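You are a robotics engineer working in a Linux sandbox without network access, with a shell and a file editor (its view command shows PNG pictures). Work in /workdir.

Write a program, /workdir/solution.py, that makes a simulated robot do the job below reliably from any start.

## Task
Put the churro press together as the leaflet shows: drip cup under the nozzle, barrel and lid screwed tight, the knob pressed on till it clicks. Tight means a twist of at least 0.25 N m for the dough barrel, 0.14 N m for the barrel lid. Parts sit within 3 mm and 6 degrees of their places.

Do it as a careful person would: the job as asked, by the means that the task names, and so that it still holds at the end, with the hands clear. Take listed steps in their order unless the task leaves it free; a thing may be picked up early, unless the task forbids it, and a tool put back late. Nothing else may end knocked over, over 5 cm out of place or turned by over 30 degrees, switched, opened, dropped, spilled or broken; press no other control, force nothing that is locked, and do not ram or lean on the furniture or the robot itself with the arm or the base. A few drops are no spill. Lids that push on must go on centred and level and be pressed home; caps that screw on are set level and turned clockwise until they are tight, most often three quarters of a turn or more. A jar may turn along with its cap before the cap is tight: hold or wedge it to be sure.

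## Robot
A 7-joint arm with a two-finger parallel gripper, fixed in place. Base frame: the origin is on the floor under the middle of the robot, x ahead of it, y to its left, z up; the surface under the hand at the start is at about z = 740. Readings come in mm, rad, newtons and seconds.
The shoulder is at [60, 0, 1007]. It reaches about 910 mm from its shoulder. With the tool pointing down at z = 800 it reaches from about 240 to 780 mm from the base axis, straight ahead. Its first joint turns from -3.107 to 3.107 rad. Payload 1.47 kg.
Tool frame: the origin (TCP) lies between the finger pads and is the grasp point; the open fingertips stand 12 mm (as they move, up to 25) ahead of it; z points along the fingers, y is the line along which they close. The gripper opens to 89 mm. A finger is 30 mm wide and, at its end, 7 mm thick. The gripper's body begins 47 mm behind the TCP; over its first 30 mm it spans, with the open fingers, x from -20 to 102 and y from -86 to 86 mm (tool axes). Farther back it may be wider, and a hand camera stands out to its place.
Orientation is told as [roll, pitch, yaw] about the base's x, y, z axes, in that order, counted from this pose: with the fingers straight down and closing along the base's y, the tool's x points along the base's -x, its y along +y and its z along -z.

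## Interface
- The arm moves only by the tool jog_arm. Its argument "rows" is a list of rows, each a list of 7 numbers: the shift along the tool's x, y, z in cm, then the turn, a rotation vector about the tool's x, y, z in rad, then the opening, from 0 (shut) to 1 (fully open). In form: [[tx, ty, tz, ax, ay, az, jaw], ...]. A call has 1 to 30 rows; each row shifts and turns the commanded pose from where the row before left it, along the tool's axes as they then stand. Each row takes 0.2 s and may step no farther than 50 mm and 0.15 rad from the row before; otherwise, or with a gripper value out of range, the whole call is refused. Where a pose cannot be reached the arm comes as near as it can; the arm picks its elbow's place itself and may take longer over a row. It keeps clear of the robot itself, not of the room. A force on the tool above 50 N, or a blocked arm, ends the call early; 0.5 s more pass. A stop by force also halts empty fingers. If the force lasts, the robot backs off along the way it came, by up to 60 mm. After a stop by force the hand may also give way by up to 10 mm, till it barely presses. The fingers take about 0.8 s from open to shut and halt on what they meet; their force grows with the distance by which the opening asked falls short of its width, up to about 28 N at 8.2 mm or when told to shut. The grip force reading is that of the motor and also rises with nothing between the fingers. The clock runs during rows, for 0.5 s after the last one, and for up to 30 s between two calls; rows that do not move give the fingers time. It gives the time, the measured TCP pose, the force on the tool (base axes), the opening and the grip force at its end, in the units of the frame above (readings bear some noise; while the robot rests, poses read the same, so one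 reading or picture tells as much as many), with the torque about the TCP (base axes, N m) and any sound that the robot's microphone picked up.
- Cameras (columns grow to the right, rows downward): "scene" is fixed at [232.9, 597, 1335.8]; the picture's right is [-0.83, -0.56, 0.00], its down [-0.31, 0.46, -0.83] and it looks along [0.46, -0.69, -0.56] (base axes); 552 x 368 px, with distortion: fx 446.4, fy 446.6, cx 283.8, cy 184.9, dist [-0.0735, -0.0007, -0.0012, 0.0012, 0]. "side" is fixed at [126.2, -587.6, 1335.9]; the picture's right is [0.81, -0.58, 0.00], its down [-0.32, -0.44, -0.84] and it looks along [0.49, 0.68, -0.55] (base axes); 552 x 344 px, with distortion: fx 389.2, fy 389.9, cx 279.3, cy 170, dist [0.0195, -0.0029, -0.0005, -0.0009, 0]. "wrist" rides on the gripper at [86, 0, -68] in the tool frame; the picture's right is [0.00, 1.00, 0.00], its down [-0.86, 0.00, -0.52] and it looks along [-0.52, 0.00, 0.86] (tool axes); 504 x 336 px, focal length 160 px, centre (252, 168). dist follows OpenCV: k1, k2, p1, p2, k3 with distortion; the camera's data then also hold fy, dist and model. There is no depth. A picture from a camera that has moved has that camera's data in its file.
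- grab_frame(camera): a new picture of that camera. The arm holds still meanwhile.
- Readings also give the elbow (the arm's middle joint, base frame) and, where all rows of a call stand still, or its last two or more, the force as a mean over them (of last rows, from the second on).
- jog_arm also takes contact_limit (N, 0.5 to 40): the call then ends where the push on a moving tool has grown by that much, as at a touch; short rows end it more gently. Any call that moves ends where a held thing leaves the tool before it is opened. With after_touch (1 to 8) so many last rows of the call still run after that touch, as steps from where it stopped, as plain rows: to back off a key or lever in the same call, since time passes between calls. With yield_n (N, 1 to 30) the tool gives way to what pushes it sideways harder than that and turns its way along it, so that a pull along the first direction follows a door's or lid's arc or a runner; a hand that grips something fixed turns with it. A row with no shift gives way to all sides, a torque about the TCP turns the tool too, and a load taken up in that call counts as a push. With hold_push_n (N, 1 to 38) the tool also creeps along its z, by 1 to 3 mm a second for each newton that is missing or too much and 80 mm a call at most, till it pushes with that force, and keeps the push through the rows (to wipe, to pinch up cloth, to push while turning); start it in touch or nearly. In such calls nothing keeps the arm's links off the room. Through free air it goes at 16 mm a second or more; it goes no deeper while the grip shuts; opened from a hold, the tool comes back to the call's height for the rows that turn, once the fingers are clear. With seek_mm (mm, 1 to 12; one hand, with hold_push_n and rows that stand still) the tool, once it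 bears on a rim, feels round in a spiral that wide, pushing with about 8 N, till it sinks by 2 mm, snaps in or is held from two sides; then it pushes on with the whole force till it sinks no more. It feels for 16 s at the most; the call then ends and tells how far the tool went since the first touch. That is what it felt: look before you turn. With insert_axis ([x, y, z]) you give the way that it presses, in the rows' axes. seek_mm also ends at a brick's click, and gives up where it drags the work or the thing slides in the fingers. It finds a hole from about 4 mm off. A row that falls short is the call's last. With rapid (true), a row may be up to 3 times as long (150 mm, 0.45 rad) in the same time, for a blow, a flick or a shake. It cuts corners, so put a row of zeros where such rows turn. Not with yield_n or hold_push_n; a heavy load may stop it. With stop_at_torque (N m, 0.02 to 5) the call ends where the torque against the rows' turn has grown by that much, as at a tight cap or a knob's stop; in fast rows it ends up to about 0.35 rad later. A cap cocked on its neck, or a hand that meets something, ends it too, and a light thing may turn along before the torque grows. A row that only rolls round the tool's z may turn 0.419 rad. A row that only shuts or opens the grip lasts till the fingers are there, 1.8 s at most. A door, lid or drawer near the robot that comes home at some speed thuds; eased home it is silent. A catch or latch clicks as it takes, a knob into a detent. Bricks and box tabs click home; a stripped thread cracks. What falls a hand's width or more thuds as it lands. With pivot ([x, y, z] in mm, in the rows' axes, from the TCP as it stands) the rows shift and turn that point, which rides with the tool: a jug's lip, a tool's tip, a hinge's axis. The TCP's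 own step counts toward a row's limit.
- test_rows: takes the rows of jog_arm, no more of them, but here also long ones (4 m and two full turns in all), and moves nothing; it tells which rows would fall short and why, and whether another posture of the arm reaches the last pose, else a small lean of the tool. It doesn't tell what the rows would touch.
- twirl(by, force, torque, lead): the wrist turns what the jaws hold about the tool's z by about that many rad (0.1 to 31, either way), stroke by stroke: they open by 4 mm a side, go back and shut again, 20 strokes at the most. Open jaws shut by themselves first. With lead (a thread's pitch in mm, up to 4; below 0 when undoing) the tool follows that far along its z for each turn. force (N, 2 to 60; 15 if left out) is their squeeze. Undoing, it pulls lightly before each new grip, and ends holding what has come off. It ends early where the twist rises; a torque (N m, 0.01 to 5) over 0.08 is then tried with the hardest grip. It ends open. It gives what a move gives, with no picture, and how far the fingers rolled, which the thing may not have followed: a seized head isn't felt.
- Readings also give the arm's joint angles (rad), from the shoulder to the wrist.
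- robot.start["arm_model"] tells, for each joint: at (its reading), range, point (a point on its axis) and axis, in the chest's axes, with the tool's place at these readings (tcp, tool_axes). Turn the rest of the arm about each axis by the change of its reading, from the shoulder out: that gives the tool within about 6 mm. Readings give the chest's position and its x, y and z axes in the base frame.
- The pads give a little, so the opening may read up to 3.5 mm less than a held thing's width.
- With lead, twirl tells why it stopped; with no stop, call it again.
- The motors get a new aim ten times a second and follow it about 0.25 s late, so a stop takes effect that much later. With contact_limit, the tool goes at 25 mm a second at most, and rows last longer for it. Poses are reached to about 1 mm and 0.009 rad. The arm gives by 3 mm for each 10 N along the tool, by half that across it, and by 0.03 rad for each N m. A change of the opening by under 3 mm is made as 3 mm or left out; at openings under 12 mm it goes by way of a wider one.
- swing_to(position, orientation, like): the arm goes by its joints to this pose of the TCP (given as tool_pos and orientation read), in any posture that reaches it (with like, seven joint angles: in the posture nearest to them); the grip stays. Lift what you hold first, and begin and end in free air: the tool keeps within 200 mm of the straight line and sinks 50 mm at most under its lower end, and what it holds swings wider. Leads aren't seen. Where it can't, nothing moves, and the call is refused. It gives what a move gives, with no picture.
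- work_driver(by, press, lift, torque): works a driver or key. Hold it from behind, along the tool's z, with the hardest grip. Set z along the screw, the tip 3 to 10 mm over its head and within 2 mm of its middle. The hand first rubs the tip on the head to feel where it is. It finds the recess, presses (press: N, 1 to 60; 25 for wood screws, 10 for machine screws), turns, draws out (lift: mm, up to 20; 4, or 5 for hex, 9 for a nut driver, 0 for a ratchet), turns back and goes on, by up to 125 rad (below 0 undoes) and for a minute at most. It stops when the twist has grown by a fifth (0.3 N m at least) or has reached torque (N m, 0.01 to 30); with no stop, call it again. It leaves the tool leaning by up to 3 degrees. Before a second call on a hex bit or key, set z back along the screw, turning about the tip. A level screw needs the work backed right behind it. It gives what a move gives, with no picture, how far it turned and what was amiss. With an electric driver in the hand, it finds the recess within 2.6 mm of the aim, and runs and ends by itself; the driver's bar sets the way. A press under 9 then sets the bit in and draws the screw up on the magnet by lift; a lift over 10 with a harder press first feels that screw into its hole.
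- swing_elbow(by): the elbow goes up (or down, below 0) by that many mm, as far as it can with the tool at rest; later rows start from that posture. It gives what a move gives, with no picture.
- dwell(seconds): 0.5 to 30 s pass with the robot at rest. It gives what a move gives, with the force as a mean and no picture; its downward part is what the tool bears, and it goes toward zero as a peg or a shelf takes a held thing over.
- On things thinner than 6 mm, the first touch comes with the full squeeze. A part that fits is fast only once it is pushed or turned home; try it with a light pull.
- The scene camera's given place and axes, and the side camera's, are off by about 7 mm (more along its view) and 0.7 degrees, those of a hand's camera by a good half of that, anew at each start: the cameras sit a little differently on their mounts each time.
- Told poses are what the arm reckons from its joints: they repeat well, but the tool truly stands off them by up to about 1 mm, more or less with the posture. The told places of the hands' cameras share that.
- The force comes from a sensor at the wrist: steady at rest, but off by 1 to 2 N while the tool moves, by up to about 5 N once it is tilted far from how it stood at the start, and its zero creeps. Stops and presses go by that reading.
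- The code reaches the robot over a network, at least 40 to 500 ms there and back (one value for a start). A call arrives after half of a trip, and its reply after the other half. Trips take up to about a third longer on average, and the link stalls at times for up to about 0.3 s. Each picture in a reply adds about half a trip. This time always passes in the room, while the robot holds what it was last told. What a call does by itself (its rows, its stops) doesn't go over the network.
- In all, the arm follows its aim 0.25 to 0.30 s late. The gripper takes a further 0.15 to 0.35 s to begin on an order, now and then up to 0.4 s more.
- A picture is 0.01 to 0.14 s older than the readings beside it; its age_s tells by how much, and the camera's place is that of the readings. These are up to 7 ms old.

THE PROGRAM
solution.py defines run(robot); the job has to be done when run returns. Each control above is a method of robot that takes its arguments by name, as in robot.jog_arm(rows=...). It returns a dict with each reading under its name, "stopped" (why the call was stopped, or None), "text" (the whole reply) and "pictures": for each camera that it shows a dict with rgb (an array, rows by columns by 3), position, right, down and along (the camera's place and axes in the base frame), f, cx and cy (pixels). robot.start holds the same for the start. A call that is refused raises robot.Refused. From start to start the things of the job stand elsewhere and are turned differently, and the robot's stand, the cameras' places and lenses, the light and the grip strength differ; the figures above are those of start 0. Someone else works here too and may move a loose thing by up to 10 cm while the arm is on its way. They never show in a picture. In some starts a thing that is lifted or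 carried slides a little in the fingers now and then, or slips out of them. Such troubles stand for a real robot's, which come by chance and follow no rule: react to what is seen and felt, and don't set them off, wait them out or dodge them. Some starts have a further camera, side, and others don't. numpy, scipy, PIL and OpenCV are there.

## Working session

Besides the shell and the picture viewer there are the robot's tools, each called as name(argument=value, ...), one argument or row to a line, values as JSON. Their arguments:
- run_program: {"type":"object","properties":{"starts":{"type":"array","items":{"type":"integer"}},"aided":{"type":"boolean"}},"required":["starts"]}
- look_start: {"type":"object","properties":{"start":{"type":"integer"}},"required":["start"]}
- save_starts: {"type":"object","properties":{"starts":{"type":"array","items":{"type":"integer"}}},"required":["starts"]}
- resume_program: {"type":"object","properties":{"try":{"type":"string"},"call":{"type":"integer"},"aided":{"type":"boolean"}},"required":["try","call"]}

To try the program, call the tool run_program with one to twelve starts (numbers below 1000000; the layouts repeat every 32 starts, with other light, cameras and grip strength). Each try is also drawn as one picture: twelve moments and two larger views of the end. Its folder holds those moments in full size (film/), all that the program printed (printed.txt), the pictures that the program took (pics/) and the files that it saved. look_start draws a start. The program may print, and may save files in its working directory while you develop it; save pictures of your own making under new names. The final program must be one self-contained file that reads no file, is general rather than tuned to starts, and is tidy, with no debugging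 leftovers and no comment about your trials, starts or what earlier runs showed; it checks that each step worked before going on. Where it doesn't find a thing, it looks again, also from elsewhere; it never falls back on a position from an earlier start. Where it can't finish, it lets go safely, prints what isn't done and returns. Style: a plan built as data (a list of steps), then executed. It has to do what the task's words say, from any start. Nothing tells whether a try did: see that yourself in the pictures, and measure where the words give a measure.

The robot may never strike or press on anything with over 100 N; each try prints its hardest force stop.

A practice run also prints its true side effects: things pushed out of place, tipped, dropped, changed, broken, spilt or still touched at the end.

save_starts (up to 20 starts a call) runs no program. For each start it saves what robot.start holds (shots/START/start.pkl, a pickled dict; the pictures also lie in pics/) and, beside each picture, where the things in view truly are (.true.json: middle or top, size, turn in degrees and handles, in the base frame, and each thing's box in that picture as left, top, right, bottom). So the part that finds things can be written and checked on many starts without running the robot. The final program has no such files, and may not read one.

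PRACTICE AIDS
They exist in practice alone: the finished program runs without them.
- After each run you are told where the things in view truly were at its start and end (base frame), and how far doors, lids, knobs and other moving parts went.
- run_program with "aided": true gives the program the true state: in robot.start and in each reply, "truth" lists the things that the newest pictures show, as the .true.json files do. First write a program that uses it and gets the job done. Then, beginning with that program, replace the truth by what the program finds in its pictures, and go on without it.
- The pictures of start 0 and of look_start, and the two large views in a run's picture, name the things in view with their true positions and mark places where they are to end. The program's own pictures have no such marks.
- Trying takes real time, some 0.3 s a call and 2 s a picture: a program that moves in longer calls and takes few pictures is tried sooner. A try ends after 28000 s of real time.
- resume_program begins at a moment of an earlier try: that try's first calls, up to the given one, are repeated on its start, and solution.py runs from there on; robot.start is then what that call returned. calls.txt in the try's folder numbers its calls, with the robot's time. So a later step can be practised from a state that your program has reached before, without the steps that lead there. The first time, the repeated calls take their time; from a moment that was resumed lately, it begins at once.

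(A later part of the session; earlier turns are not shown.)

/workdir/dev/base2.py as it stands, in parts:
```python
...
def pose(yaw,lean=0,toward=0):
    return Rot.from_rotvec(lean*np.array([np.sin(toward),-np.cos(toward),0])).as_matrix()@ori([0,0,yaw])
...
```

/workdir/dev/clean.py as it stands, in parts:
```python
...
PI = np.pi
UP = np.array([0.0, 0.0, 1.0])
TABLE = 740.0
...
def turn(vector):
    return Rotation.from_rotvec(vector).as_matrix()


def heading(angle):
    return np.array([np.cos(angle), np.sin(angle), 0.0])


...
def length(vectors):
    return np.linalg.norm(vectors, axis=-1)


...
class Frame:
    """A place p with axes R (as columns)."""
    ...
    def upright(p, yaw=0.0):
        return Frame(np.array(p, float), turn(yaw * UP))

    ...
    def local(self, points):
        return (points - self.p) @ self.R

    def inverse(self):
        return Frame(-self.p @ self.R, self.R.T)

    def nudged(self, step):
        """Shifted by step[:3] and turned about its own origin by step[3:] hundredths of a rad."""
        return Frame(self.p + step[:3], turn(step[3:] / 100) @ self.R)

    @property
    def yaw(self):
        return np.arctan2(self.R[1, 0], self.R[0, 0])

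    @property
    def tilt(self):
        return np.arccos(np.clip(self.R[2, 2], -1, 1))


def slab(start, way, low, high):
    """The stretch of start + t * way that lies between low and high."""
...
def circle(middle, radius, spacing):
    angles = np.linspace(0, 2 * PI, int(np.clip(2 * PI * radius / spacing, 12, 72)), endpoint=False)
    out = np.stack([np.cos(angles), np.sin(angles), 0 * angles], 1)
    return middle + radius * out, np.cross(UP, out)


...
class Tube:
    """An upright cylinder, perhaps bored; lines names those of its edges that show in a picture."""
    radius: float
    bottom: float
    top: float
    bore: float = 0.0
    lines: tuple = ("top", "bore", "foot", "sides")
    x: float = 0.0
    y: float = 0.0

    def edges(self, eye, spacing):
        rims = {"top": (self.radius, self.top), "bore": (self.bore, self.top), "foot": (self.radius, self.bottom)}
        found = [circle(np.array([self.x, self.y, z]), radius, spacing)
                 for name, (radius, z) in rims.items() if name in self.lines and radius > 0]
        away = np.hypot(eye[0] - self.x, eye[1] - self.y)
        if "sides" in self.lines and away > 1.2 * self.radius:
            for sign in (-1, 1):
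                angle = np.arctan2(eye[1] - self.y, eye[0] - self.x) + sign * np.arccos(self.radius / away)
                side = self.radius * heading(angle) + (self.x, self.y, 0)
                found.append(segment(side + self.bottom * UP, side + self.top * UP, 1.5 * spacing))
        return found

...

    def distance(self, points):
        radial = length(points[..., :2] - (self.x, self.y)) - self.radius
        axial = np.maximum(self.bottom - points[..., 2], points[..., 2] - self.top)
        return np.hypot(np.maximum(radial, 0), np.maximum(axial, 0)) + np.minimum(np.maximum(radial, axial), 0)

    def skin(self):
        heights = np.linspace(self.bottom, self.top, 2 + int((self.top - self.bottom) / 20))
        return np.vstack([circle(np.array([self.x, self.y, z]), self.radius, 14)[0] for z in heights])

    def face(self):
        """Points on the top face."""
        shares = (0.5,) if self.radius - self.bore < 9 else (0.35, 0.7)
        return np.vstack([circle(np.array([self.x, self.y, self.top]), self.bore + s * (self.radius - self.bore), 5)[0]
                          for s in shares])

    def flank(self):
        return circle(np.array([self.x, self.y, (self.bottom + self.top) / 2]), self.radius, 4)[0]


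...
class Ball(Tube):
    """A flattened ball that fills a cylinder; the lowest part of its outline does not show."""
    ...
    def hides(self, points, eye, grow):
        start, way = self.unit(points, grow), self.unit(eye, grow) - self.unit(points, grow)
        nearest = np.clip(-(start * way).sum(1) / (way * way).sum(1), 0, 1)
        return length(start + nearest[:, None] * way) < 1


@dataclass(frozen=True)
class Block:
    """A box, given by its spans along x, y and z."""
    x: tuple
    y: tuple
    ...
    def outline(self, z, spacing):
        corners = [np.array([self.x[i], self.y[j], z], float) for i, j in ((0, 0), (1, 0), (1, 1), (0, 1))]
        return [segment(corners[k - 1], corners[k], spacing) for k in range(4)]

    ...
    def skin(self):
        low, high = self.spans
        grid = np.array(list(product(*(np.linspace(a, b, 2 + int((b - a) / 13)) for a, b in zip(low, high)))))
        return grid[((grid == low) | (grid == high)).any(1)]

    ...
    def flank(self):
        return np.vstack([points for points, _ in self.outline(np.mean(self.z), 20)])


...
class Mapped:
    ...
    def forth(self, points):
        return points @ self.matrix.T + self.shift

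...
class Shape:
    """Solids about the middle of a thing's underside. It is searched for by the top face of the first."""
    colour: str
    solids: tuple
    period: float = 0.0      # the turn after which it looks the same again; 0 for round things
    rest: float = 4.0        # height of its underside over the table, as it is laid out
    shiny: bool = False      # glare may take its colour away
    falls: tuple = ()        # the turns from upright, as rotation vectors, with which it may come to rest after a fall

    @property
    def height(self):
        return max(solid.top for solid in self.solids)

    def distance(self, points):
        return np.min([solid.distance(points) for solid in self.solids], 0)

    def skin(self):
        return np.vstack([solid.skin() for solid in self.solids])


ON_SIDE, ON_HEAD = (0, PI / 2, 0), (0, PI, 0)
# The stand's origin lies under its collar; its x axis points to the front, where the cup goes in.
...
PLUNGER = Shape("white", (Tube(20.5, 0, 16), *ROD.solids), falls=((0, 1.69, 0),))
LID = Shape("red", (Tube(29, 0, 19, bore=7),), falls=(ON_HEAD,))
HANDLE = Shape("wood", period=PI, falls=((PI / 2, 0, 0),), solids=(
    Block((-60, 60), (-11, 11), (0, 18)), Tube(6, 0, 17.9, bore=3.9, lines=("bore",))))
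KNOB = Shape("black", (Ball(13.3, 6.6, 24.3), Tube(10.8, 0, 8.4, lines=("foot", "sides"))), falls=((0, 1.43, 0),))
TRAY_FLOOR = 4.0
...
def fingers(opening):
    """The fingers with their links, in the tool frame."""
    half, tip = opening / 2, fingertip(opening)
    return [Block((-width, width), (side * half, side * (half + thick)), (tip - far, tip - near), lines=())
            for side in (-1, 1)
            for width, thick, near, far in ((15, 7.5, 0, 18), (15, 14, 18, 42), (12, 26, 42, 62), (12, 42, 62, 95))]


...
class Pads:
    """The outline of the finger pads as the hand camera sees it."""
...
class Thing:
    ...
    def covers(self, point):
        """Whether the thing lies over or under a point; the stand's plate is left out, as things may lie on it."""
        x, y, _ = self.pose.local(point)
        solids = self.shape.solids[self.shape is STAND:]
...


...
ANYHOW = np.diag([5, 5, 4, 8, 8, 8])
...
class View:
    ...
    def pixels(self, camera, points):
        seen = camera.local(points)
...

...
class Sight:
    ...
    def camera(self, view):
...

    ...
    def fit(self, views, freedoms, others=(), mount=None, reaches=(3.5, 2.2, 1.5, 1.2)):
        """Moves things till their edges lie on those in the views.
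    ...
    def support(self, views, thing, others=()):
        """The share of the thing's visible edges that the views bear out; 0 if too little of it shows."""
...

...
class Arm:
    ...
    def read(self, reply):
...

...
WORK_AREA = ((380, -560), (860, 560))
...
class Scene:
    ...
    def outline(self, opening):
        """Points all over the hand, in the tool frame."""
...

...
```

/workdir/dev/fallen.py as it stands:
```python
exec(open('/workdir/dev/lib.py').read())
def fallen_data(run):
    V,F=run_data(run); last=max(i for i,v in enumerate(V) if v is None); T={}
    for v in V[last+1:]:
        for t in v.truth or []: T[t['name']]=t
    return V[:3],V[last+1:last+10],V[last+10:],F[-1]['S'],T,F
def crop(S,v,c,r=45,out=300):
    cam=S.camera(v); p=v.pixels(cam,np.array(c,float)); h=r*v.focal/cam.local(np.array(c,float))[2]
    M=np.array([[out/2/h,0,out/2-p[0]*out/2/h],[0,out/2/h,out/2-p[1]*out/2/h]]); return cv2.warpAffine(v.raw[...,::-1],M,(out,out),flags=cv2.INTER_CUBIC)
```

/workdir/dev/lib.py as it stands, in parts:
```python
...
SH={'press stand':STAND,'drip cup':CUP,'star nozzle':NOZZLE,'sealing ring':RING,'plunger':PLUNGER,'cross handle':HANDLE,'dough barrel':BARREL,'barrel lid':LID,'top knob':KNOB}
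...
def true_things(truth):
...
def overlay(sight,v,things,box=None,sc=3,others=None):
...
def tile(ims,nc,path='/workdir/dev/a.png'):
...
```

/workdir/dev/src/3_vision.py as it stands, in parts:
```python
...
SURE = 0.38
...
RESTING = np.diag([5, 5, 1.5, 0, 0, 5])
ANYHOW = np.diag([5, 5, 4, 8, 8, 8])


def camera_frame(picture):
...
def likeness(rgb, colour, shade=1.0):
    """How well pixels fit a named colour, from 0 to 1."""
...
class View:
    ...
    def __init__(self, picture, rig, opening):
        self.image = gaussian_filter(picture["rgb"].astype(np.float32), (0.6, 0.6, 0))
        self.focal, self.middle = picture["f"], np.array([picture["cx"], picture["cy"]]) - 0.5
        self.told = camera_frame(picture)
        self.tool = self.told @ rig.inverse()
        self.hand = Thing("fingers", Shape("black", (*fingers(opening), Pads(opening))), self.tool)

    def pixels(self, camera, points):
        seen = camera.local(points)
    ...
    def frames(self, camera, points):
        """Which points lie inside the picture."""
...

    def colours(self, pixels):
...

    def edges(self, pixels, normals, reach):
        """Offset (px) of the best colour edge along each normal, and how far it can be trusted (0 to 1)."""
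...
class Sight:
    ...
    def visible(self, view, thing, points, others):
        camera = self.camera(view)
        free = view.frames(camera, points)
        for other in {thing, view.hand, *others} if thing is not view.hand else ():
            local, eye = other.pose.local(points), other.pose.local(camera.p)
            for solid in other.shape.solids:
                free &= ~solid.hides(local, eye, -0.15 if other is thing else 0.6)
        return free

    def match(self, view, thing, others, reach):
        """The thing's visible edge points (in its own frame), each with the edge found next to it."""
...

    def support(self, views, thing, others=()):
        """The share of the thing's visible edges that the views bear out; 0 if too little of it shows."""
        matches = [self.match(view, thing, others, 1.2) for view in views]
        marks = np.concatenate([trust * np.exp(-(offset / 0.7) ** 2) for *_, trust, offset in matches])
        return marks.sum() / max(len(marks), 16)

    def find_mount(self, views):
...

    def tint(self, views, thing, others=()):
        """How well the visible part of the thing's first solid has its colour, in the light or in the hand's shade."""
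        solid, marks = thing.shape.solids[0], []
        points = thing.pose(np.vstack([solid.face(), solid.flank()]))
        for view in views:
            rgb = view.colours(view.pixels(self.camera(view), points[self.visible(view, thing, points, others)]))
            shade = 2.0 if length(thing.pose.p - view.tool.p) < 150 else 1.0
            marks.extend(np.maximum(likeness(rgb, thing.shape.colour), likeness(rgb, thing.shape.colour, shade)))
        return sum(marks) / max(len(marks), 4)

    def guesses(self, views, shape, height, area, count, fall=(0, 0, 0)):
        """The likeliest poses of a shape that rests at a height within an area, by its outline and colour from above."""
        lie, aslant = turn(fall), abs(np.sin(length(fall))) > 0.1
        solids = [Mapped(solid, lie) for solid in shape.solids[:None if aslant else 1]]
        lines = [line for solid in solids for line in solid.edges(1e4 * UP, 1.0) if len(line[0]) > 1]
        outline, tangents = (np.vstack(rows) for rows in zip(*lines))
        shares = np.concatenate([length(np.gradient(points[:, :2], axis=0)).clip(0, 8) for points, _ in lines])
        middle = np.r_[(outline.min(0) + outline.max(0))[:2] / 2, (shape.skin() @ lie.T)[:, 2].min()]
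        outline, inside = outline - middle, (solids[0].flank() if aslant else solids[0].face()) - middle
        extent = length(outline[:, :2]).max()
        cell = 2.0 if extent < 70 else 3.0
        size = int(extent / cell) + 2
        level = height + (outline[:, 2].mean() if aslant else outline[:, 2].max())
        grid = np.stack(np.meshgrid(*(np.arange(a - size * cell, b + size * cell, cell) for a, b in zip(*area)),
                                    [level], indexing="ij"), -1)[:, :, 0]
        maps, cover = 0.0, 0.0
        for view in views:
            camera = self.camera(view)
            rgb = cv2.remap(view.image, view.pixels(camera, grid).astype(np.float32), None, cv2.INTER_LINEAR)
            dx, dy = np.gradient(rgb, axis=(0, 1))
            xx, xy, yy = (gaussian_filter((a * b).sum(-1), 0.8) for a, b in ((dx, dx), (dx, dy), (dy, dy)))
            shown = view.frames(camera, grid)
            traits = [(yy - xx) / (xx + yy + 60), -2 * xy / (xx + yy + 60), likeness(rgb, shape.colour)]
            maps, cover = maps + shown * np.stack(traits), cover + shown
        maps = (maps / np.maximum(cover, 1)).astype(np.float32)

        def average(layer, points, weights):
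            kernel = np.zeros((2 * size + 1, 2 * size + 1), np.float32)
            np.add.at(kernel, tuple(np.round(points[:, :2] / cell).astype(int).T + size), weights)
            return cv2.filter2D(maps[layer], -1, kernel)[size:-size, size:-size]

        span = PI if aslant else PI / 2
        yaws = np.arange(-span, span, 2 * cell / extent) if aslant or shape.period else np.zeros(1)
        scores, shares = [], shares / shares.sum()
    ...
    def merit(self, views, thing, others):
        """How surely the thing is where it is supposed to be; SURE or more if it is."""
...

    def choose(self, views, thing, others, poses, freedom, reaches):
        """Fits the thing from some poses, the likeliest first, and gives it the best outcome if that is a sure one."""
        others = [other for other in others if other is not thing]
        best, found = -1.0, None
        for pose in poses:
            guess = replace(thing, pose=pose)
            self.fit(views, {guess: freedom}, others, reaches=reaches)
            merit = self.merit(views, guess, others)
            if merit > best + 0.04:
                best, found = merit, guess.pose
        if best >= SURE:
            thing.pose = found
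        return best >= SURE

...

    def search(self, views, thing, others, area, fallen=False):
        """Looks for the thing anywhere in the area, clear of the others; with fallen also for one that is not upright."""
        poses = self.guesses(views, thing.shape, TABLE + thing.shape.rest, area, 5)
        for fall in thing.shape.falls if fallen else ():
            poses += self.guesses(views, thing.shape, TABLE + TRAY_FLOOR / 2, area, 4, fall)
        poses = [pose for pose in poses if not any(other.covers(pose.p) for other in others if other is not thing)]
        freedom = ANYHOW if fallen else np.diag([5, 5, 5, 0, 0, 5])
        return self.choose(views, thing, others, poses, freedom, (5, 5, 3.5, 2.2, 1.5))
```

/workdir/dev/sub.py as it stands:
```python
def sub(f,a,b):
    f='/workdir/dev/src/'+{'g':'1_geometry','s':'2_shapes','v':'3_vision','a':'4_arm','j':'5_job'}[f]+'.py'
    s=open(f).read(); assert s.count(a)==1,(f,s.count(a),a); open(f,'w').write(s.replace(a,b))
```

View /workdir/dev/a.png

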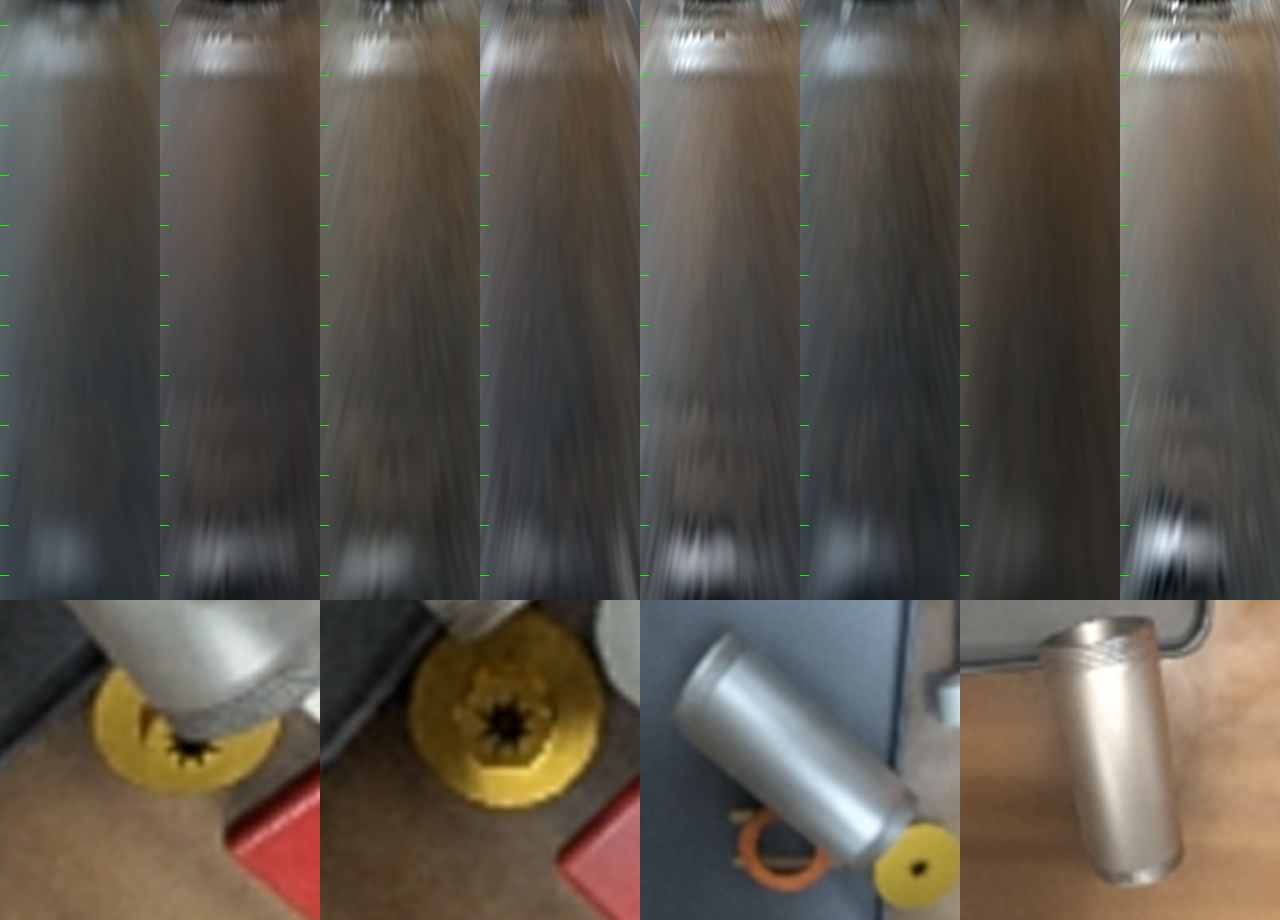

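```bash
cd /workdir && cp -r dev/src dev/src_037 && cat > dev/ed.py <<'E'
exec(open('/workdir/dev/sub.py').read())
# geometry
sub('g','''        rims = {"top": (self.radius, self.top), "bore": (self.bore, self.top), "foot": (self.radius, self.bottom)}
''','''        rims = {"top": (self.radius, self.top), "bore": (self.bore, self.top),
                "foot": (self.radius, self.bottom), "mouth": (self.bore, self.bottom)}
''')
sub('g','''lines: tuple = ("top", "bore", "foot", "sides")''','''lines: tuple = ("top", "bore", "foot", "mouth", "sides")''')
sub('g','''    def face(self):
        return self.forth(self.solid.face())
''','''    def skin(self):
        return self.forth(self.solid.skin())

    def face(self):
        return self.forth(self.solid.face())
''')
# shapes
sub('s','''LID = Shape("red", (Tube(29, 0, 19, bore=7),), falls=(ON_HEAD,))''','''LID = Shape("red", falls=(ON_HEAD,), solids=(
    Tube(29, 12, 19, bore=7, lines=("top", "bore", "mouth")), Tube(29, 0, 19, bore=25.5, lines=("foot", "mouth", "sides"))))''')
E
python dev/ed.py; cat > dev/t1.py <<'E'
exec(open('/workdir/dev/fallen.py').read())
D=[]
for run,c in (('036_start12',(502,-183,758)),('036_start10',(533,-210,768))):
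    first,over,close,S,T,F=fallen_data(run); c=np.array(c,float); vs=sorted(close,key=lambda v:length(v.tool.p-c-150*UP))[:2]+over[:3]
    best=None
    for tx,ty in product((-.3,0,.3),(-.3,0,.3)):
        g=Thing('l',LID,Frame(c,turn((tx,ty,0))@turn(ON_HEAD))@Frame(-9.5*UP,np.eye(3))); S.fit(vs,{g:ANYHOW},reaches=(5,5,3.5,2.2,1.5)); s=S.support(vs,g)
        if best is None or s>best[0]: best=s,g
    g=best[1]; print(run,best[0],g.pose(9.5*UP),np.degrees(g.pose.tilt)); D.append((S,vs[:2],g))
for deep in (9,10.5,12,13.5,15):
    print(deep,[round(np.mean([S.support(vs,replace(g,shape=replace(LID,solids=(Tube(29,deep,19,bore=7,lines=('mouth',)),Tube(29,0,19,bore=b,lines=('mouth',)),Tube(b-.2,deep,19,bore=7,lines=('foot',)))))) for S,vs,g in D]),2) for b in (24,24.5,25,25.5,26,26.5)])
ims=[]
for S,vs,g in D:
    for v in vs:
        p=v.pixels(S.camera(v),g.pose(9*UP)); ims.append(overlay(S,v,[g],(p[0]-45,p[1]-45,p[0]+45,p[1]+45),4)[:355,:355])
tile(ims,4)
E
python dev/t1.py
```

```text
036_start12 0.6676221368408111 [ 501.57 -183.55  758.84] 160.61800550863114
036_start10 0.578759708053317 [ 532.97 -209.48  767.11] 164.70451965722498
9 [np.float64(0.33), np.float64(0.45), np.float64(0.57), np.float64(0.62), np.float64(0.57), np.float64(0.45)]
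10.5 [np.float64(0.28), np.float64(0.37), np.float64(0.5), np.float64(0.59), np.float64(0.61), np.float64(0.52)]
12 [np.float64(0.25), np.float64(0.34), np.float64(0.43), np.float64(0.51), np.float64(0.53), np.float64(0.48)]
13.5 [np.float64(0.26), np.float64(0.33), np.float64(0.42), np.float64(0.48), np.float64(0.49), np.float64(0.42)]
15 [np.float64(0.25), np.float64(0.32), np.float64(0.4), np.float64(0.45), np.float64(0.45), np.float64(0.38)]
```

View /workdir/dev/a.png

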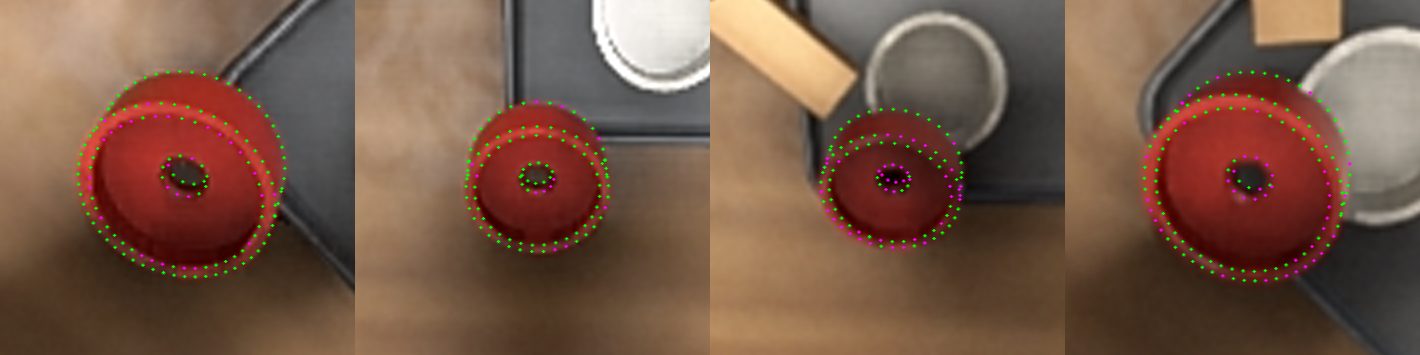

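```bash
cd /workdir && cat > dev/ed.py <<'E'
exec(open('/workdir/dev/sub.py').read())
# ---- geometry: points all over the surface
sub('g','''    def flank(self):
        return circle(np.array([self.x, self.y, (self.bottom + self.top) / 2]), self.radius, 4)[0]
''','''    def coat(self):
        """Points all over the outside, away from the edges."""
        heights = np.linspace(self.bottom, self.top, 3 + int((self.top - self.bottom) / 35))[1:-1]
        return np.vstack([self.face(), self.face() + (self.bottom - self.top) * UP,
                          *(circle(np.array([self.x, self.y, z]), self.radius, 4)[0] for z in heights)])
''')
sub('g','''        return length(start + nearest[:, None] * way) < 1
''','''        return length(start + nearest[:, None] * way) < 1

    def coat(self):
        half = (self.top - self.bottom) / 2
        return np.vstack([circle((self.top - half + half * np.sin(angle)) * UP, self.radius * np.cos(angle), 4)[0]
                          for angle in (-0.5, 0.2, 0.7, 1.2)])
''')
sub('g','''    def flank(self):
        return np.vstack([points for points, _ in self.outline(np.mean(self.z), 20)])
''','''    def coat(self):
        return np.vstack([self.face(), self.face() + (min(self.z) - self.top) * UP,
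                          *(points for points, _ in self.outline(np.mean(self.z), 20))])
''')
sub('g','''    def flank(self):
        return self.forth(self.solid.flank())
''','''    def coat(self):
        return self.forth(self.solid.coat())
''')
sub('s','Tube(29, 12, 19, bore=7,','Tube(29, 10, 19, bore=7,')
sub('s','''    shiny: bool = False      # glare may take its colour away
''','''    shiny: bool = False      # glare may take its colour away
    faint: bool = False      # its outline is too faint between the fingers to tell its distance
''')
sub('s','''KNOB = Shape("black", (Ball(13.3, 6.6, 24.3), Tube(10.8, 0, 8.4, lines=("foot", "sides"))), falls=((0, 1.43, 0),))''',
'''KNOB = Shape("black", faint=True, falls=((0, 1.43, 0),), solids=(
    Ball(13.3, 6.6, 24.3), Tube(10.8, 0, 8.4, lines=("foot", "sides"))))''')
sub('s','''    def distance(self, points):
        return self.shape.distance(self.pose.local(points))
''','''    @property
    def middle(self):
        return self.pose(self.shape.height / 2 * UP)

    def skin(self):
        return self.pose(self.shape.skin())

    def distance(self, points):
        return self.shape.distance(self.pose.local(points))
''')
# ---- vision
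sub('v','''        self.hand = Thing("fingers", Shape("black", (*fingers(opening), Pads(opening))), self.tool)
''','''        self.hand = Thing("fingers", Shape("black", (*fingers(opening), Pads(opening))), self.tool)
        self.earlier = None     # a view of the bare background from the same place
''')
sub('v','''    def support(self, views, thing, others=()):
        """The share of the thing's visible edges that the views bear out; 0 if too little of it shows."""
        matches = [self.match(view, thing, others, 1.2) for view in views]
        marks = np.concatenate([trust * np.exp(-(offset / 0.7) ** 2) for *_, trust, offset in matches])
        return marks.sum() / max(len(marks), 16)
''','''    def marks(self, views, thing, others):
        """How well the views bear out each of the thing's visible edge points, from 0 to 1."""
        matches = [self.match(view, thing, others, 1.2) for view in views]
        return np.concatenate([trust * np.exp(-(offset / 0.7) ** 2) for *_, trust, offset in matches])

    def support(self, views, thing, others=()):
        """The share of the thing's visible edges that the views bear out; 0 if too little of it shows."""
        marks = self.marks(views, thing, others)
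        return marks.sum() / max(len(marks), 16)
''')
sub('v','''    def tint(self, views, thing, others=()):
        """How well the visible part of the thing's first solid has its colour, in the light or in the hand's shade."""
        solid, marks = thing.shape.solids[0], []
        points = thing.pose(np.vstack([solid.face(), solid.flank()]))
        for view in views:
            rgb = view.colours(view.pixels(self.camera(view), points[self.visible(view, thing, points, others)]))
            shade = 2.0 if length(thing.pose.p - view.tool.p) < 150 else 1.0
            marks.extend(np.maximum(likeness(rgb, thing.shape.colour), likeness(rgb, thing.shape.colour, shade)))
        return sum(marks) / max(len(marks), 4)

    def guesses(self, views, shape, height, area, count, fall=(0, 0, 0)):
''','''    def blot(self, view, things):
        """Paints some things out of a view, which leaves the background."""
        for thing in things:
            pixels = view.pixels(self.camera(view), thing.skin()).astype(np.int32)
            cv2.fillConvexPoly(view.image, cv2.convexHull(pixels), (999, 999, 999))

    def resemblance(self, view, points, colour, shades=(1.0,)):
        """How well the view has a colour at some points, from 0 to 1; what is known background does not count."""
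        rgb = view.colours(view.pixels(self.camera(view), points))
        marks = np.max([likeness(rgb, colour, shade) for shade in shades], 0)
        if view.earlier:
            before = view.earlier.colours(view.earlier.pixels(self.camera(view.earlier), points))
            marks = marks * np.minimum(np.abs(np.log((rgb + 20) / (before + 20))).max(-1) / 0.2, 1) ** 2
        return marks

    def tint(self, views, thing, others=()):
        """How well the visible part of the thing's first solid has its colour, in the light or in the hand's shade."""
        points, marks = thing.pose(thing.shape.solids[0].coat()), []
        for view in views:
            shades = (1.0, 2.0) if length(thing.pose.p - view.tool.p) < 150 else (1.0,)
            shown = points[self.visible(view, thing, points, others)]
            marks.extend(self.resemblance(view, shown, thing.shape.colour, shades))
        return sum(marks) / max(len(marks), 4)

    def plan_view(self, views, grid, colour, others):
        """Maps of the views on a level grid: two that tell the strength and direction of edges, and one of a colour."""
        maps, cover, coarse = 0.0, 0.0, grid[::4, ::4]
        for view in views:
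            rgb = view.colours(view.pixels(self.camera(view), grid))
            dx, dy = np.gradient(rgb, axis=(0, 1))
            xx, xy, yy = (gaussian_filter((a * b).sum(-1), 0.8) for a, b in ((dx, dx), (dx, dy), (dy, dy)))
            shown = self.visible(view, None, coarse.reshape(-1, 3), others).reshape(coarse.shape[:2])
            shown = np.kron(shown, np.ones((4, 4)))[:grid.shape[0], :grid.shape[1]]
            traits = [(yy - xx) / (xx + yy + 60), -2 * xy / (xx + yy + 60), self.resemblance(view, grid, colour)]
            maps, cover = maps + shown * np.stack(traits), cover + shown
        return (maps / np.maximum(cover, 1)).astype(np.float32)

    def guesses(self, views, shape, height, area, count, others=(), fall=UPRIGHT):
''')
sub('v','''        for other in {thing, view.hand, *others} if thing is not view.hand else ():''',
'''        for other in {thing, view.hand, *others} - {None} if thing is not view.hand else ():''')
sub('v','(solids[0].flank() if aslant else solids[0].face())','(solids[0].coat() if aslant else solids[0].face())')
sub('v','''        maps, cover = 0.0, 0.0
        for view in views:
            camera = self.camera(view)
            rgb = cv2.remap(view.image, view.pixels(camera, grid).astype(np.float32), None, cv2.INTER_LINEAR)
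            dx, dy = np.gradient(rgb, axis=(0, 1))
            xx, xy, yy = (gaussian_filter((a * b).sum(-1), 0.8) for a, b in ((dx, dx), (dx, dy), (dy, dy)))
            shown = view.frames(camera, grid)
            traits = [(yy - xx) / (xx + yy + 60), -2 * xy / (xx + yy + 60), likeness(rgb, shape.colour)]
            maps, cover = maps + shown * np.stack(traits), cover + shown
        maps = (maps / np.maximum(cover, 1)).astype(np.float32)
''','''        maps = self.plan_view(views, grid, shape.colour, others)
''')
s=open('/workdir/dev/src/3_vision.py').read()
i=s.index('    def search(self')
s=s[:i]+'''    def search(self, views, thing, others, area, fallen=False, barred=()):
        """Looks for the thing in an area, but not at the barred places; with fallen also for one that is not upright."""
        others = [other for other in others if other is not thing]
        poses = self.guesses(views, thing.shape, TABLE + thing.shape.rest, area, 5, others)
        for fall in thing.shape.falls if fallen else ():
            poses += self.guesses(views, thing.shape, TABLE + TRAY_FLOOR, area, 4, others, fall)
        middles = [replace(thing, pose=pose).middle for pose in poses]
        poses = [pose for pose, middle in zip(poses, middles) if not any(other.covers(middle) for other in others)
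                 and all(length(middle - place) > 20 for place in barred)]
        if fallen:
            return self.choose(views, thing, others, poses, ANYHOW, WIDE_REACHES, SURE - 0.1)
        return self.choose(views, thing, others, poses, np.diag([5, 5, 5, 0, 0, 5]), WIDE_REACHES)

    def study(self, views, thing, others):
        """Works out from close views how a thing lies about its supposed middle; False if it isn't there."""
        others = [other for other in others if other is not thing]
        centre = Frame.upright(-thing.shape.height / 2 * UP)
        extent = length(centre(thing.shape.skin())).max()
        lies = [thing.pose.R]
        for fall in (UPRIGHT, *thing.shape.falls):
            period = 2 * PI if abs(np.sin(length(fall))) > 0.1 else thing.shape.period
            ahead = thing.pose.R @ (UP if thing.shape.period == 0 else (1, 0, 0))
            yaws = np.arctan2(ahead[1], ahead[0]) + np.arange(0, period or 1e-3, PI / (4 if extent < 40 else 1))
            lies += [turn(yaw * UP) @ turn(fall) for yaw in yaws]
        jolts = [np.zeros(3)] + [min(8 / extent, 0.3) * heading(angle) for angle in np.arange(4) * PI / 2]
        tries = []
        for lie, jolt in product(lies, jolts):
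            guess = replace(thing, pose=Frame(thing.middle, turn(jolt) @ lie) @ centre)
            self.fit(views, {guess: ANYHOW}, others, reaches=(7, *WIDE_REACHES))
            if guess.skin()[:, 2].min() > TABLE - 4:
                tries.append(((self.marks(views, guess, others) - 0.3).sum(), guess.pose))
        tries.sort(key=lambda entry: -entry[0])
        return self.choose(views, thing, others, [pose for _, pose in tries[:1]], ANYHOW, (1.5, 1.2))
'''
open('/workdir/dev/src/3_vision.py','w').write(s)
sub('v','def choose(self, views, thing, others, poses, freedom, reaches):','def choose(self, views, thing, others, poses, freedom, reaches, sure=SURE):')
sub('v','''        if best >= SURE:
            thing.pose = found
        return best >= SURE''','''        if best >= sure:
            thing.pose = found
        return best >= sure''')
sub('v','''ANYHOW = np.diag([5, 5, 4, 8, 8, 8])
''','''ANYHOW = np.diag([5, 5, 4, 8, 8, 8])
WIDE_REACHES = (5, 5, 3.5, 2.2, 1.5)
''')
sub('s','ON_SIDE, ON_HEAD = (0, PI / 2, 0), (0, PI, 0)','UPRIGHT, ON_SIDE, ON_HEAD = (0, 0, 0), (0, PI / 2, 0), (0, PI, 0)')
E
python dev/ed.py; cat dev/surv.py; cat > dev/t1.py <<'E'
exec(open('/workdir/dev/fallen.py').read())
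for run in sys.argv[1:]:
    first,over,close,S,T,F=fallen_data(run)
    T0={t['name']:t for v in first for t in v.truth}; old=true_things(T0.values()); stand=old.pop('press stand')
    for v in first: S.blot(v,old.values())
    for v in over[:3]: v.earlier=min(first,key=lambda e:length(e.told.p-v.told.p))
    for n,t in T.items():
        if n not in old or t['centre'][2]<700: continue
        th=Thing(n,SH[n]); t0=time.time(); ok=S.search(over[:3],th,[stand],WORK_AREA,True); c=np.array(t['centre']); t1=time.time()
        msg=f"{run} {n:13} tilt{t['tilt']:4} "
        if ok:
            msg+=f"coarse {(th.middle-c).round()} t{np.degrees(th.pose.tilt):.0f} m{S.merit(over[:3],th,[stand]):.2f} {t1-t0:.0f}s"
            vs=sorted(close,key=lambda v:length(v.tool.p-c-140*UP))[:3]; ok=S.study(vs,th,[stand])
            msg+=f" | {ok} {(th.middle-c).round(1)} t{np.degrees(th.pose.tilt):.0f} m{S.merit(vs,th,[stand]):.2f} {time.time()-t1:.0f}s"
        print(msg,flush=True)
E
(python dev/t1.py 036_start1 036_start12 > /tmp/o1 &  python dev/t1.py 036_start10 > /tmp/o2; wait); cat /tmp/o1 /tmp/o2
```

```text
exec(open('/workdir/dev/lib.py').read())
# replays the survey on the first three pictures of saved runs
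for run in sys.argv[1:]:
    d=f'/workdir/runs/{run}/'
    st=pickle.load(open(d+'start.pkl','rb')) if os.path.exists(d+'start.pkl') else pickle.load(open(f'/workdir/shots/{run.split("start")[1]}/start.pkl','rb'))
    rig=toolof(st).inverse()@camera_frame(st['pictures']['wrist'])
    sh=[s for s in pickle.load(open(d+'shots.pkl','rb')) if 'wrist' in s['pictures']][:3]
    V=[View(s['pictures']['wrist'],rig,s['state']['opening']) for s in sh]
    TT={}
    for s in sh: TT.update(true_things(s['truth'] or []))
    TT['stand']=TT.get('press stand')
    class R: start=st
    job=Job(R,[s.part for s in PLAN if s.part]); t0=time.time()
    n=[0]
    def ov(x=570.0):
        n[0]+=1
        return V
    job.overview=ov; job.arm.unwind=lambda g:None
    try: job.survey()
    except Setback as e: print(run,e)
    out=[]
    for k,t in job.things.items():
        if t.pose is None: out.append(k[-6:]+':NONE')
        elif TT.get(k): out.append(f"{k[-4:]}:{length((t.pose.p-TT[k].pose.p)[:2]):.1f}/{job.sight.merit(V,t,job.known()):.2f}"+(f'T{t.pose.tilt:.1f}' if t.pose.tilt>.05 else ''))
    print(run,f'n{n[0]} {time.time()-t0:.0f}s',*out)
036_start1 drip cup      tilt   0 coarse [ -3. -16.   4.] t179 m0.88 2s | True [-2.9 -4.   8.7] t164 m0.61 1s
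036_start1 star nozzle   tilt   8 coarse [18.  2.  4.] t175 m0.36 5s | False [17.7  1.9  4. ] t175 m0.09 3s
036_start1 sealing ring  tilt   0 coarse [30.  5. -1.] t0 m0.48 1s | False [30.4  4.5 -0.9] t0 m0.06 1s
036_start1 plunger       tilt  96 coarse [-174. -186.   72.] t6 m0.38 4s | False [-173.7 -186.2   72. ] t6 m0.25 1s
036_start1 cross handle  tilt   0 coarse [-1.  2.  2.] t8 m0.72 11s | True [-2.1  0.5 -0.7] t12 m0.66 1s
036_start1 dough barrel  tilt  94 coarse [241.  46.  -7.] t90 m0.65 8s | True [239.5  46.6  -6. ] t91 m0.64 2s
036_start1 barrel lid    tilt 180 coarse [  1.  -3. -10.] t15 m0.58 3s | True [ -1.1   0.3 -10.8] t8 m0.54 1s
036_start1 top knob      tilt   0 coarse [ 3. -9. -2.] t1 m0.60 3s | True [-0.8 -0.8 -5.4] t3 m0.66 3s
036_start12 drip cup      tilt   0 coarse [-2. -1.  2.] t2 m0.70 2s | True [-1.2 -1.1  1.6] t1 m0.88 1s
036_start12 star nozzle   tilt   0 coarse [-2. -1.  1.] t1 m0.80 4s | True [-0.8 -0.9 12.5] t179 m0.81 3s
036_start12 sealing ring  tilt 180 coarse [-1. -1.  1.] t1 m0.67 1s | True [-0.6 -1.  -0. ] t2 m0.69 1s
036_start12 plunger       tilt  96 coarse [-1. -0. -1.] t97 m0.59 6s | True [-1.  -0.4  0.5] t96 m0.55 2s
036_start12 cross handle  tilt   1 coarse [-2. -0.  1.] t8 m0.83 10s | True [-2.5 -0.5 -0.3] t12 m0.82 1s
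036_start12 barrel lid    tilt 161 coarse [ 1. -1. -7.] t4 m0.52 2s | True [-0.7 -0.9 -2.6] t168 m0.50 1s
036_start12 top knob      tilt   0 coarse [-2. -0.  2.] t2 m0.85 2s | True [-0.3 -1.1  1.3] t2 m0.70 3s
036_start10 drip cup      tilt   0 coarse [  7. -13.  -0.] t12 m0.46 3s | True [-0.1 -0.7 11.1] t165 m0.84 2s
036_start10 star nozzle   tilt   0 coarse [1. 0. 1.] t1 m0.69 5s | True [ 0.3  0.1 11.5] t179 m0.72 3s
036_start10 sealing ring  tilt   0 coarse [ 0.  0. -1.] t1 m0.54 1s | True [ 0.2  0.6 -0.5] t2 m0.70 1s
036_start10 plunger       tilt  91 coarse [ -40. -244.   66.] t3 m0.52 4s | False [ -39.6 -244.    66. ] t3 m0.13 2s
036_start10 cross handle  tilt   1 coarse [ -5. -25. -10.] t3 m0.63 13s | False [ -5.  -25.   -9.8] t3 m0.09 1s
036_start10 dough barrel  tilt  98 coarse [ 182. -383.    2.] t86 m0.29 8s | False [ 182.2 -383.3    1.8] t86 m0.15 1s
036_start10 barrel lid    tilt 166 coarse [ -3. -27. -15.] t10 m0.57 3s | False [ -2.7 -26.6 -15.4] t10 m0.20 1s
036_start10 top knob      tilt   0 coarse [ 2. -9. -2.] t1 m0.87 3s | True [ 0.  -0.2 -2.9] t2 m0.65 3s
```

```bash
cd /workdir && cat > dev/t2.py <<'E'
exec(open('/workdir/dev/fallen.py').read())
ims=[]
for run in ('036_start1','036_start10'):
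    first,over,close,S,T,F=fallen_data(run)
    T0={t['name']:t for v in first for t in v.truth}; old=true_things(T0.values()); stand=old.pop('press stand')
    for v in first: S.blot(v,old.values())
    for v in over[:3]: v.earlier=min(first,key=lambda e:length(e.told.p-v.told.p))
    v=max(over[:3],key=lambda v:v.told.p[1]); print(v.told.p-v.earlier.told.p)
    grid=np.stack(np.meshgrid(np.arange(860,380,-1.5),np.arange(420,-200,-1.5),[765],indexing='ij'),-1)[:,:,0]
    rgb=v.colours(v.pixels(S.camera(v),grid)); old_=v.earlier.colours(v.earlier.pixels(S.camera(v.earlier),grid))
    nov=np.minimum(np.abs(np.log((rgb+20)/(old_+20))).max(-1)/.2,1)**2
    m=S.plan_view(over[:3],grid,'steel',[stand])
    ims+=[rgb[...,::-1].astype(np.uint8),np.dstack([nov*255]*3).astype(np.uint8),np.dstack([m[2]*255,np.hypot(m[0],m[1])*255,m[2]*255]).astype(np.uint8)]
tile(ims,3)
E
python dev/t2.py
```

```text
[-45.7  65.7 -63.7]
[ -48.    59.4 -212.9]
```

View /workdir/dev/a.png

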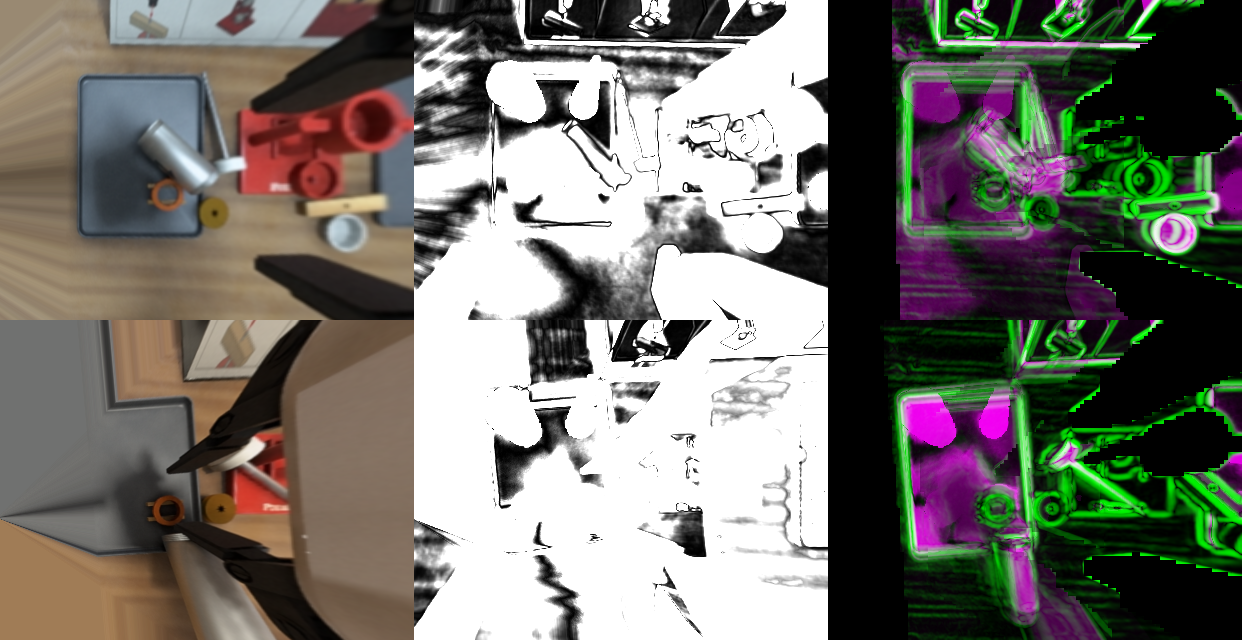

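```bash
cd /workdir && python - <<'E'
s=open('dev/fallen.py').read()
s=s.replace("    return V[:3],V[last+1:last+10],V[last+10:],","    last=next(i for i in range(last+1,len(V)) if abs(V[i].tool.p[2]-985)<3 and abs(V[i].tool.p[0]-570)<3)-1\n    return V[:3],V[last+1:last+10],V[last+10:],")
open('dev/fallen.py','w').write(s)
E
(python dev/t1.py 036_start1 036_start12 > /tmp/o1 &  python dev/t1.py 036_start10 > /tmp/o2; python dev/t2.py; wait); cat /tmp/o1 /tmp/o2
```

```text
[ 0.4  1.  -0.7]
[ 0.4 -0.4 -1. ]
036_start1 drip cup      tilt   0 coarse [-1.  1. 14.] t175 m0.84 3s | True [0.7 0.8 0.7] t1 m0.75 1s
036_start1 star nozzle   tilt   8 coarse [12.  7.  0.] t7 m0.68 4s | False [11.9  7.2  0.5] t7 m0.12 3s
036_start1 sealing ring  tilt   0 coarse [29.  6. -0.] t1 m0.41 1s | False [29.5  6.  -0.1] t1 m0.07 1s
036_start1 plunger       tilt  96 coarse [-1.  8. -1.] t97 m0.44 5s | False [-1.4  7.7 -1.4] t97 m0.23 2s
036_start1 cross handle  tilt   0 coarse [-3.  1.  0.] t14 m0.74 12s | True [-2.1  0.5 -0.7] t12 m0.66 2s
036_start1 dough barrel  tilt  94 coarse [36.  7. -2.] t93 m0.56 11s | False [36.3  7.  -2.2] t93 m0.08 2s
036_start1 barrel lid    tilt 180 coarse [-1.  1. -8.] t5 m0.47 2s | True [ -2.    0.9 -10.7] t15 m0.57 1s
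036_start1 top knob      tilt   0 coarse [-1.  2.  1.] t4 m0.68 3s | True [-0.8 -0.7 -5.2] t3 m0.66 4s
036_start12 drip cup      tilt   0 coarse [-2. -1.  2.] t2 m0.70 3s | True [-1.2 -1.1  1.6] t1 m0.88 2s
036_start12 star nozzle   tilt   0 coarse [-2. -1.  1.] t1 m0.80 8s | True [-0.8 -0.9 12.5] t179 m0.81 6s
036_start12 sealing ring  tilt 180 coarse [-1. -1.  1.] t1 m0.67 2s | True [-0.6 -1.  -0. ] t2 m0.69 1s
036_start12 plunger       tilt  96 coarse [-1. -0. -1.] t97 m0.59 5s | True [-1.  -0.4  0.5] t96 m0.55 3s
036_start12 cross handle  tilt   1 coarse [-2. -0.  1.] t8 m0.83 14s | True [-2.5 -0.5 -0.3] t12 m0.82 2s
036_start12 barrel lid    tilt 161 coarse [ 1. -1. -7.] t4 m0.52 2s | True [-0.7 -0.9 -2.6] t168 m0.50 2s
036_start12 top knob      tilt   0 coarse [-2. -0.  2.] t2 m0.85 5s | True [-0.3 -1.1  1.3] t2 m0.70 4s
036_start10 drip cup      tilt   0 coarse [ 1. -0.  1.] t1 m0.53 2s | True [0.6 0.  0.5] t2 m0.70 1s
036_start10 star nozzle   tilt   0 coarse [-0. -0.  1.] t1 m0.72 4s | True [ 0.2  0.2 11.7] t179 m0.73 3s
036_start10 sealing ring  tilt   0 coarse [0. 1. 1.] t1 m0.66 1s | True [ 0.3  0.7 -0.2] t3 m0.70 1s
036_start10 plunger       tilt  91 coarse [ 1.  1. -5.] t95 m0.48 3s | True [ 1.   0.4 -3. ] t91 m0.60 2s
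036_start10 cross handle  tilt   1 coarse [-1.  0.  1.] t2 m0.78 11s | True [-0.   0.7  2.7] t5 m0.57 2s
036_start10 dough barrel  tilt  98 coarse [ 6.  8. -8.] t95 m0.39 9s | True [ 0.7  4.  -3.3] t89 m0.40 1s
036_start10 barrel lid    tilt 166 coarse [ -0.   1. -12.] t7 m0.44 3s | True [-0.2  0.4 -0.3] t166 m0.63 2s
036_start10 top knob      tilt   0 coarse [-1.  0.  1.] t3 m0.81 3s | True [ 0.  -0.2 -2.6] t1 m0.65 3s
```

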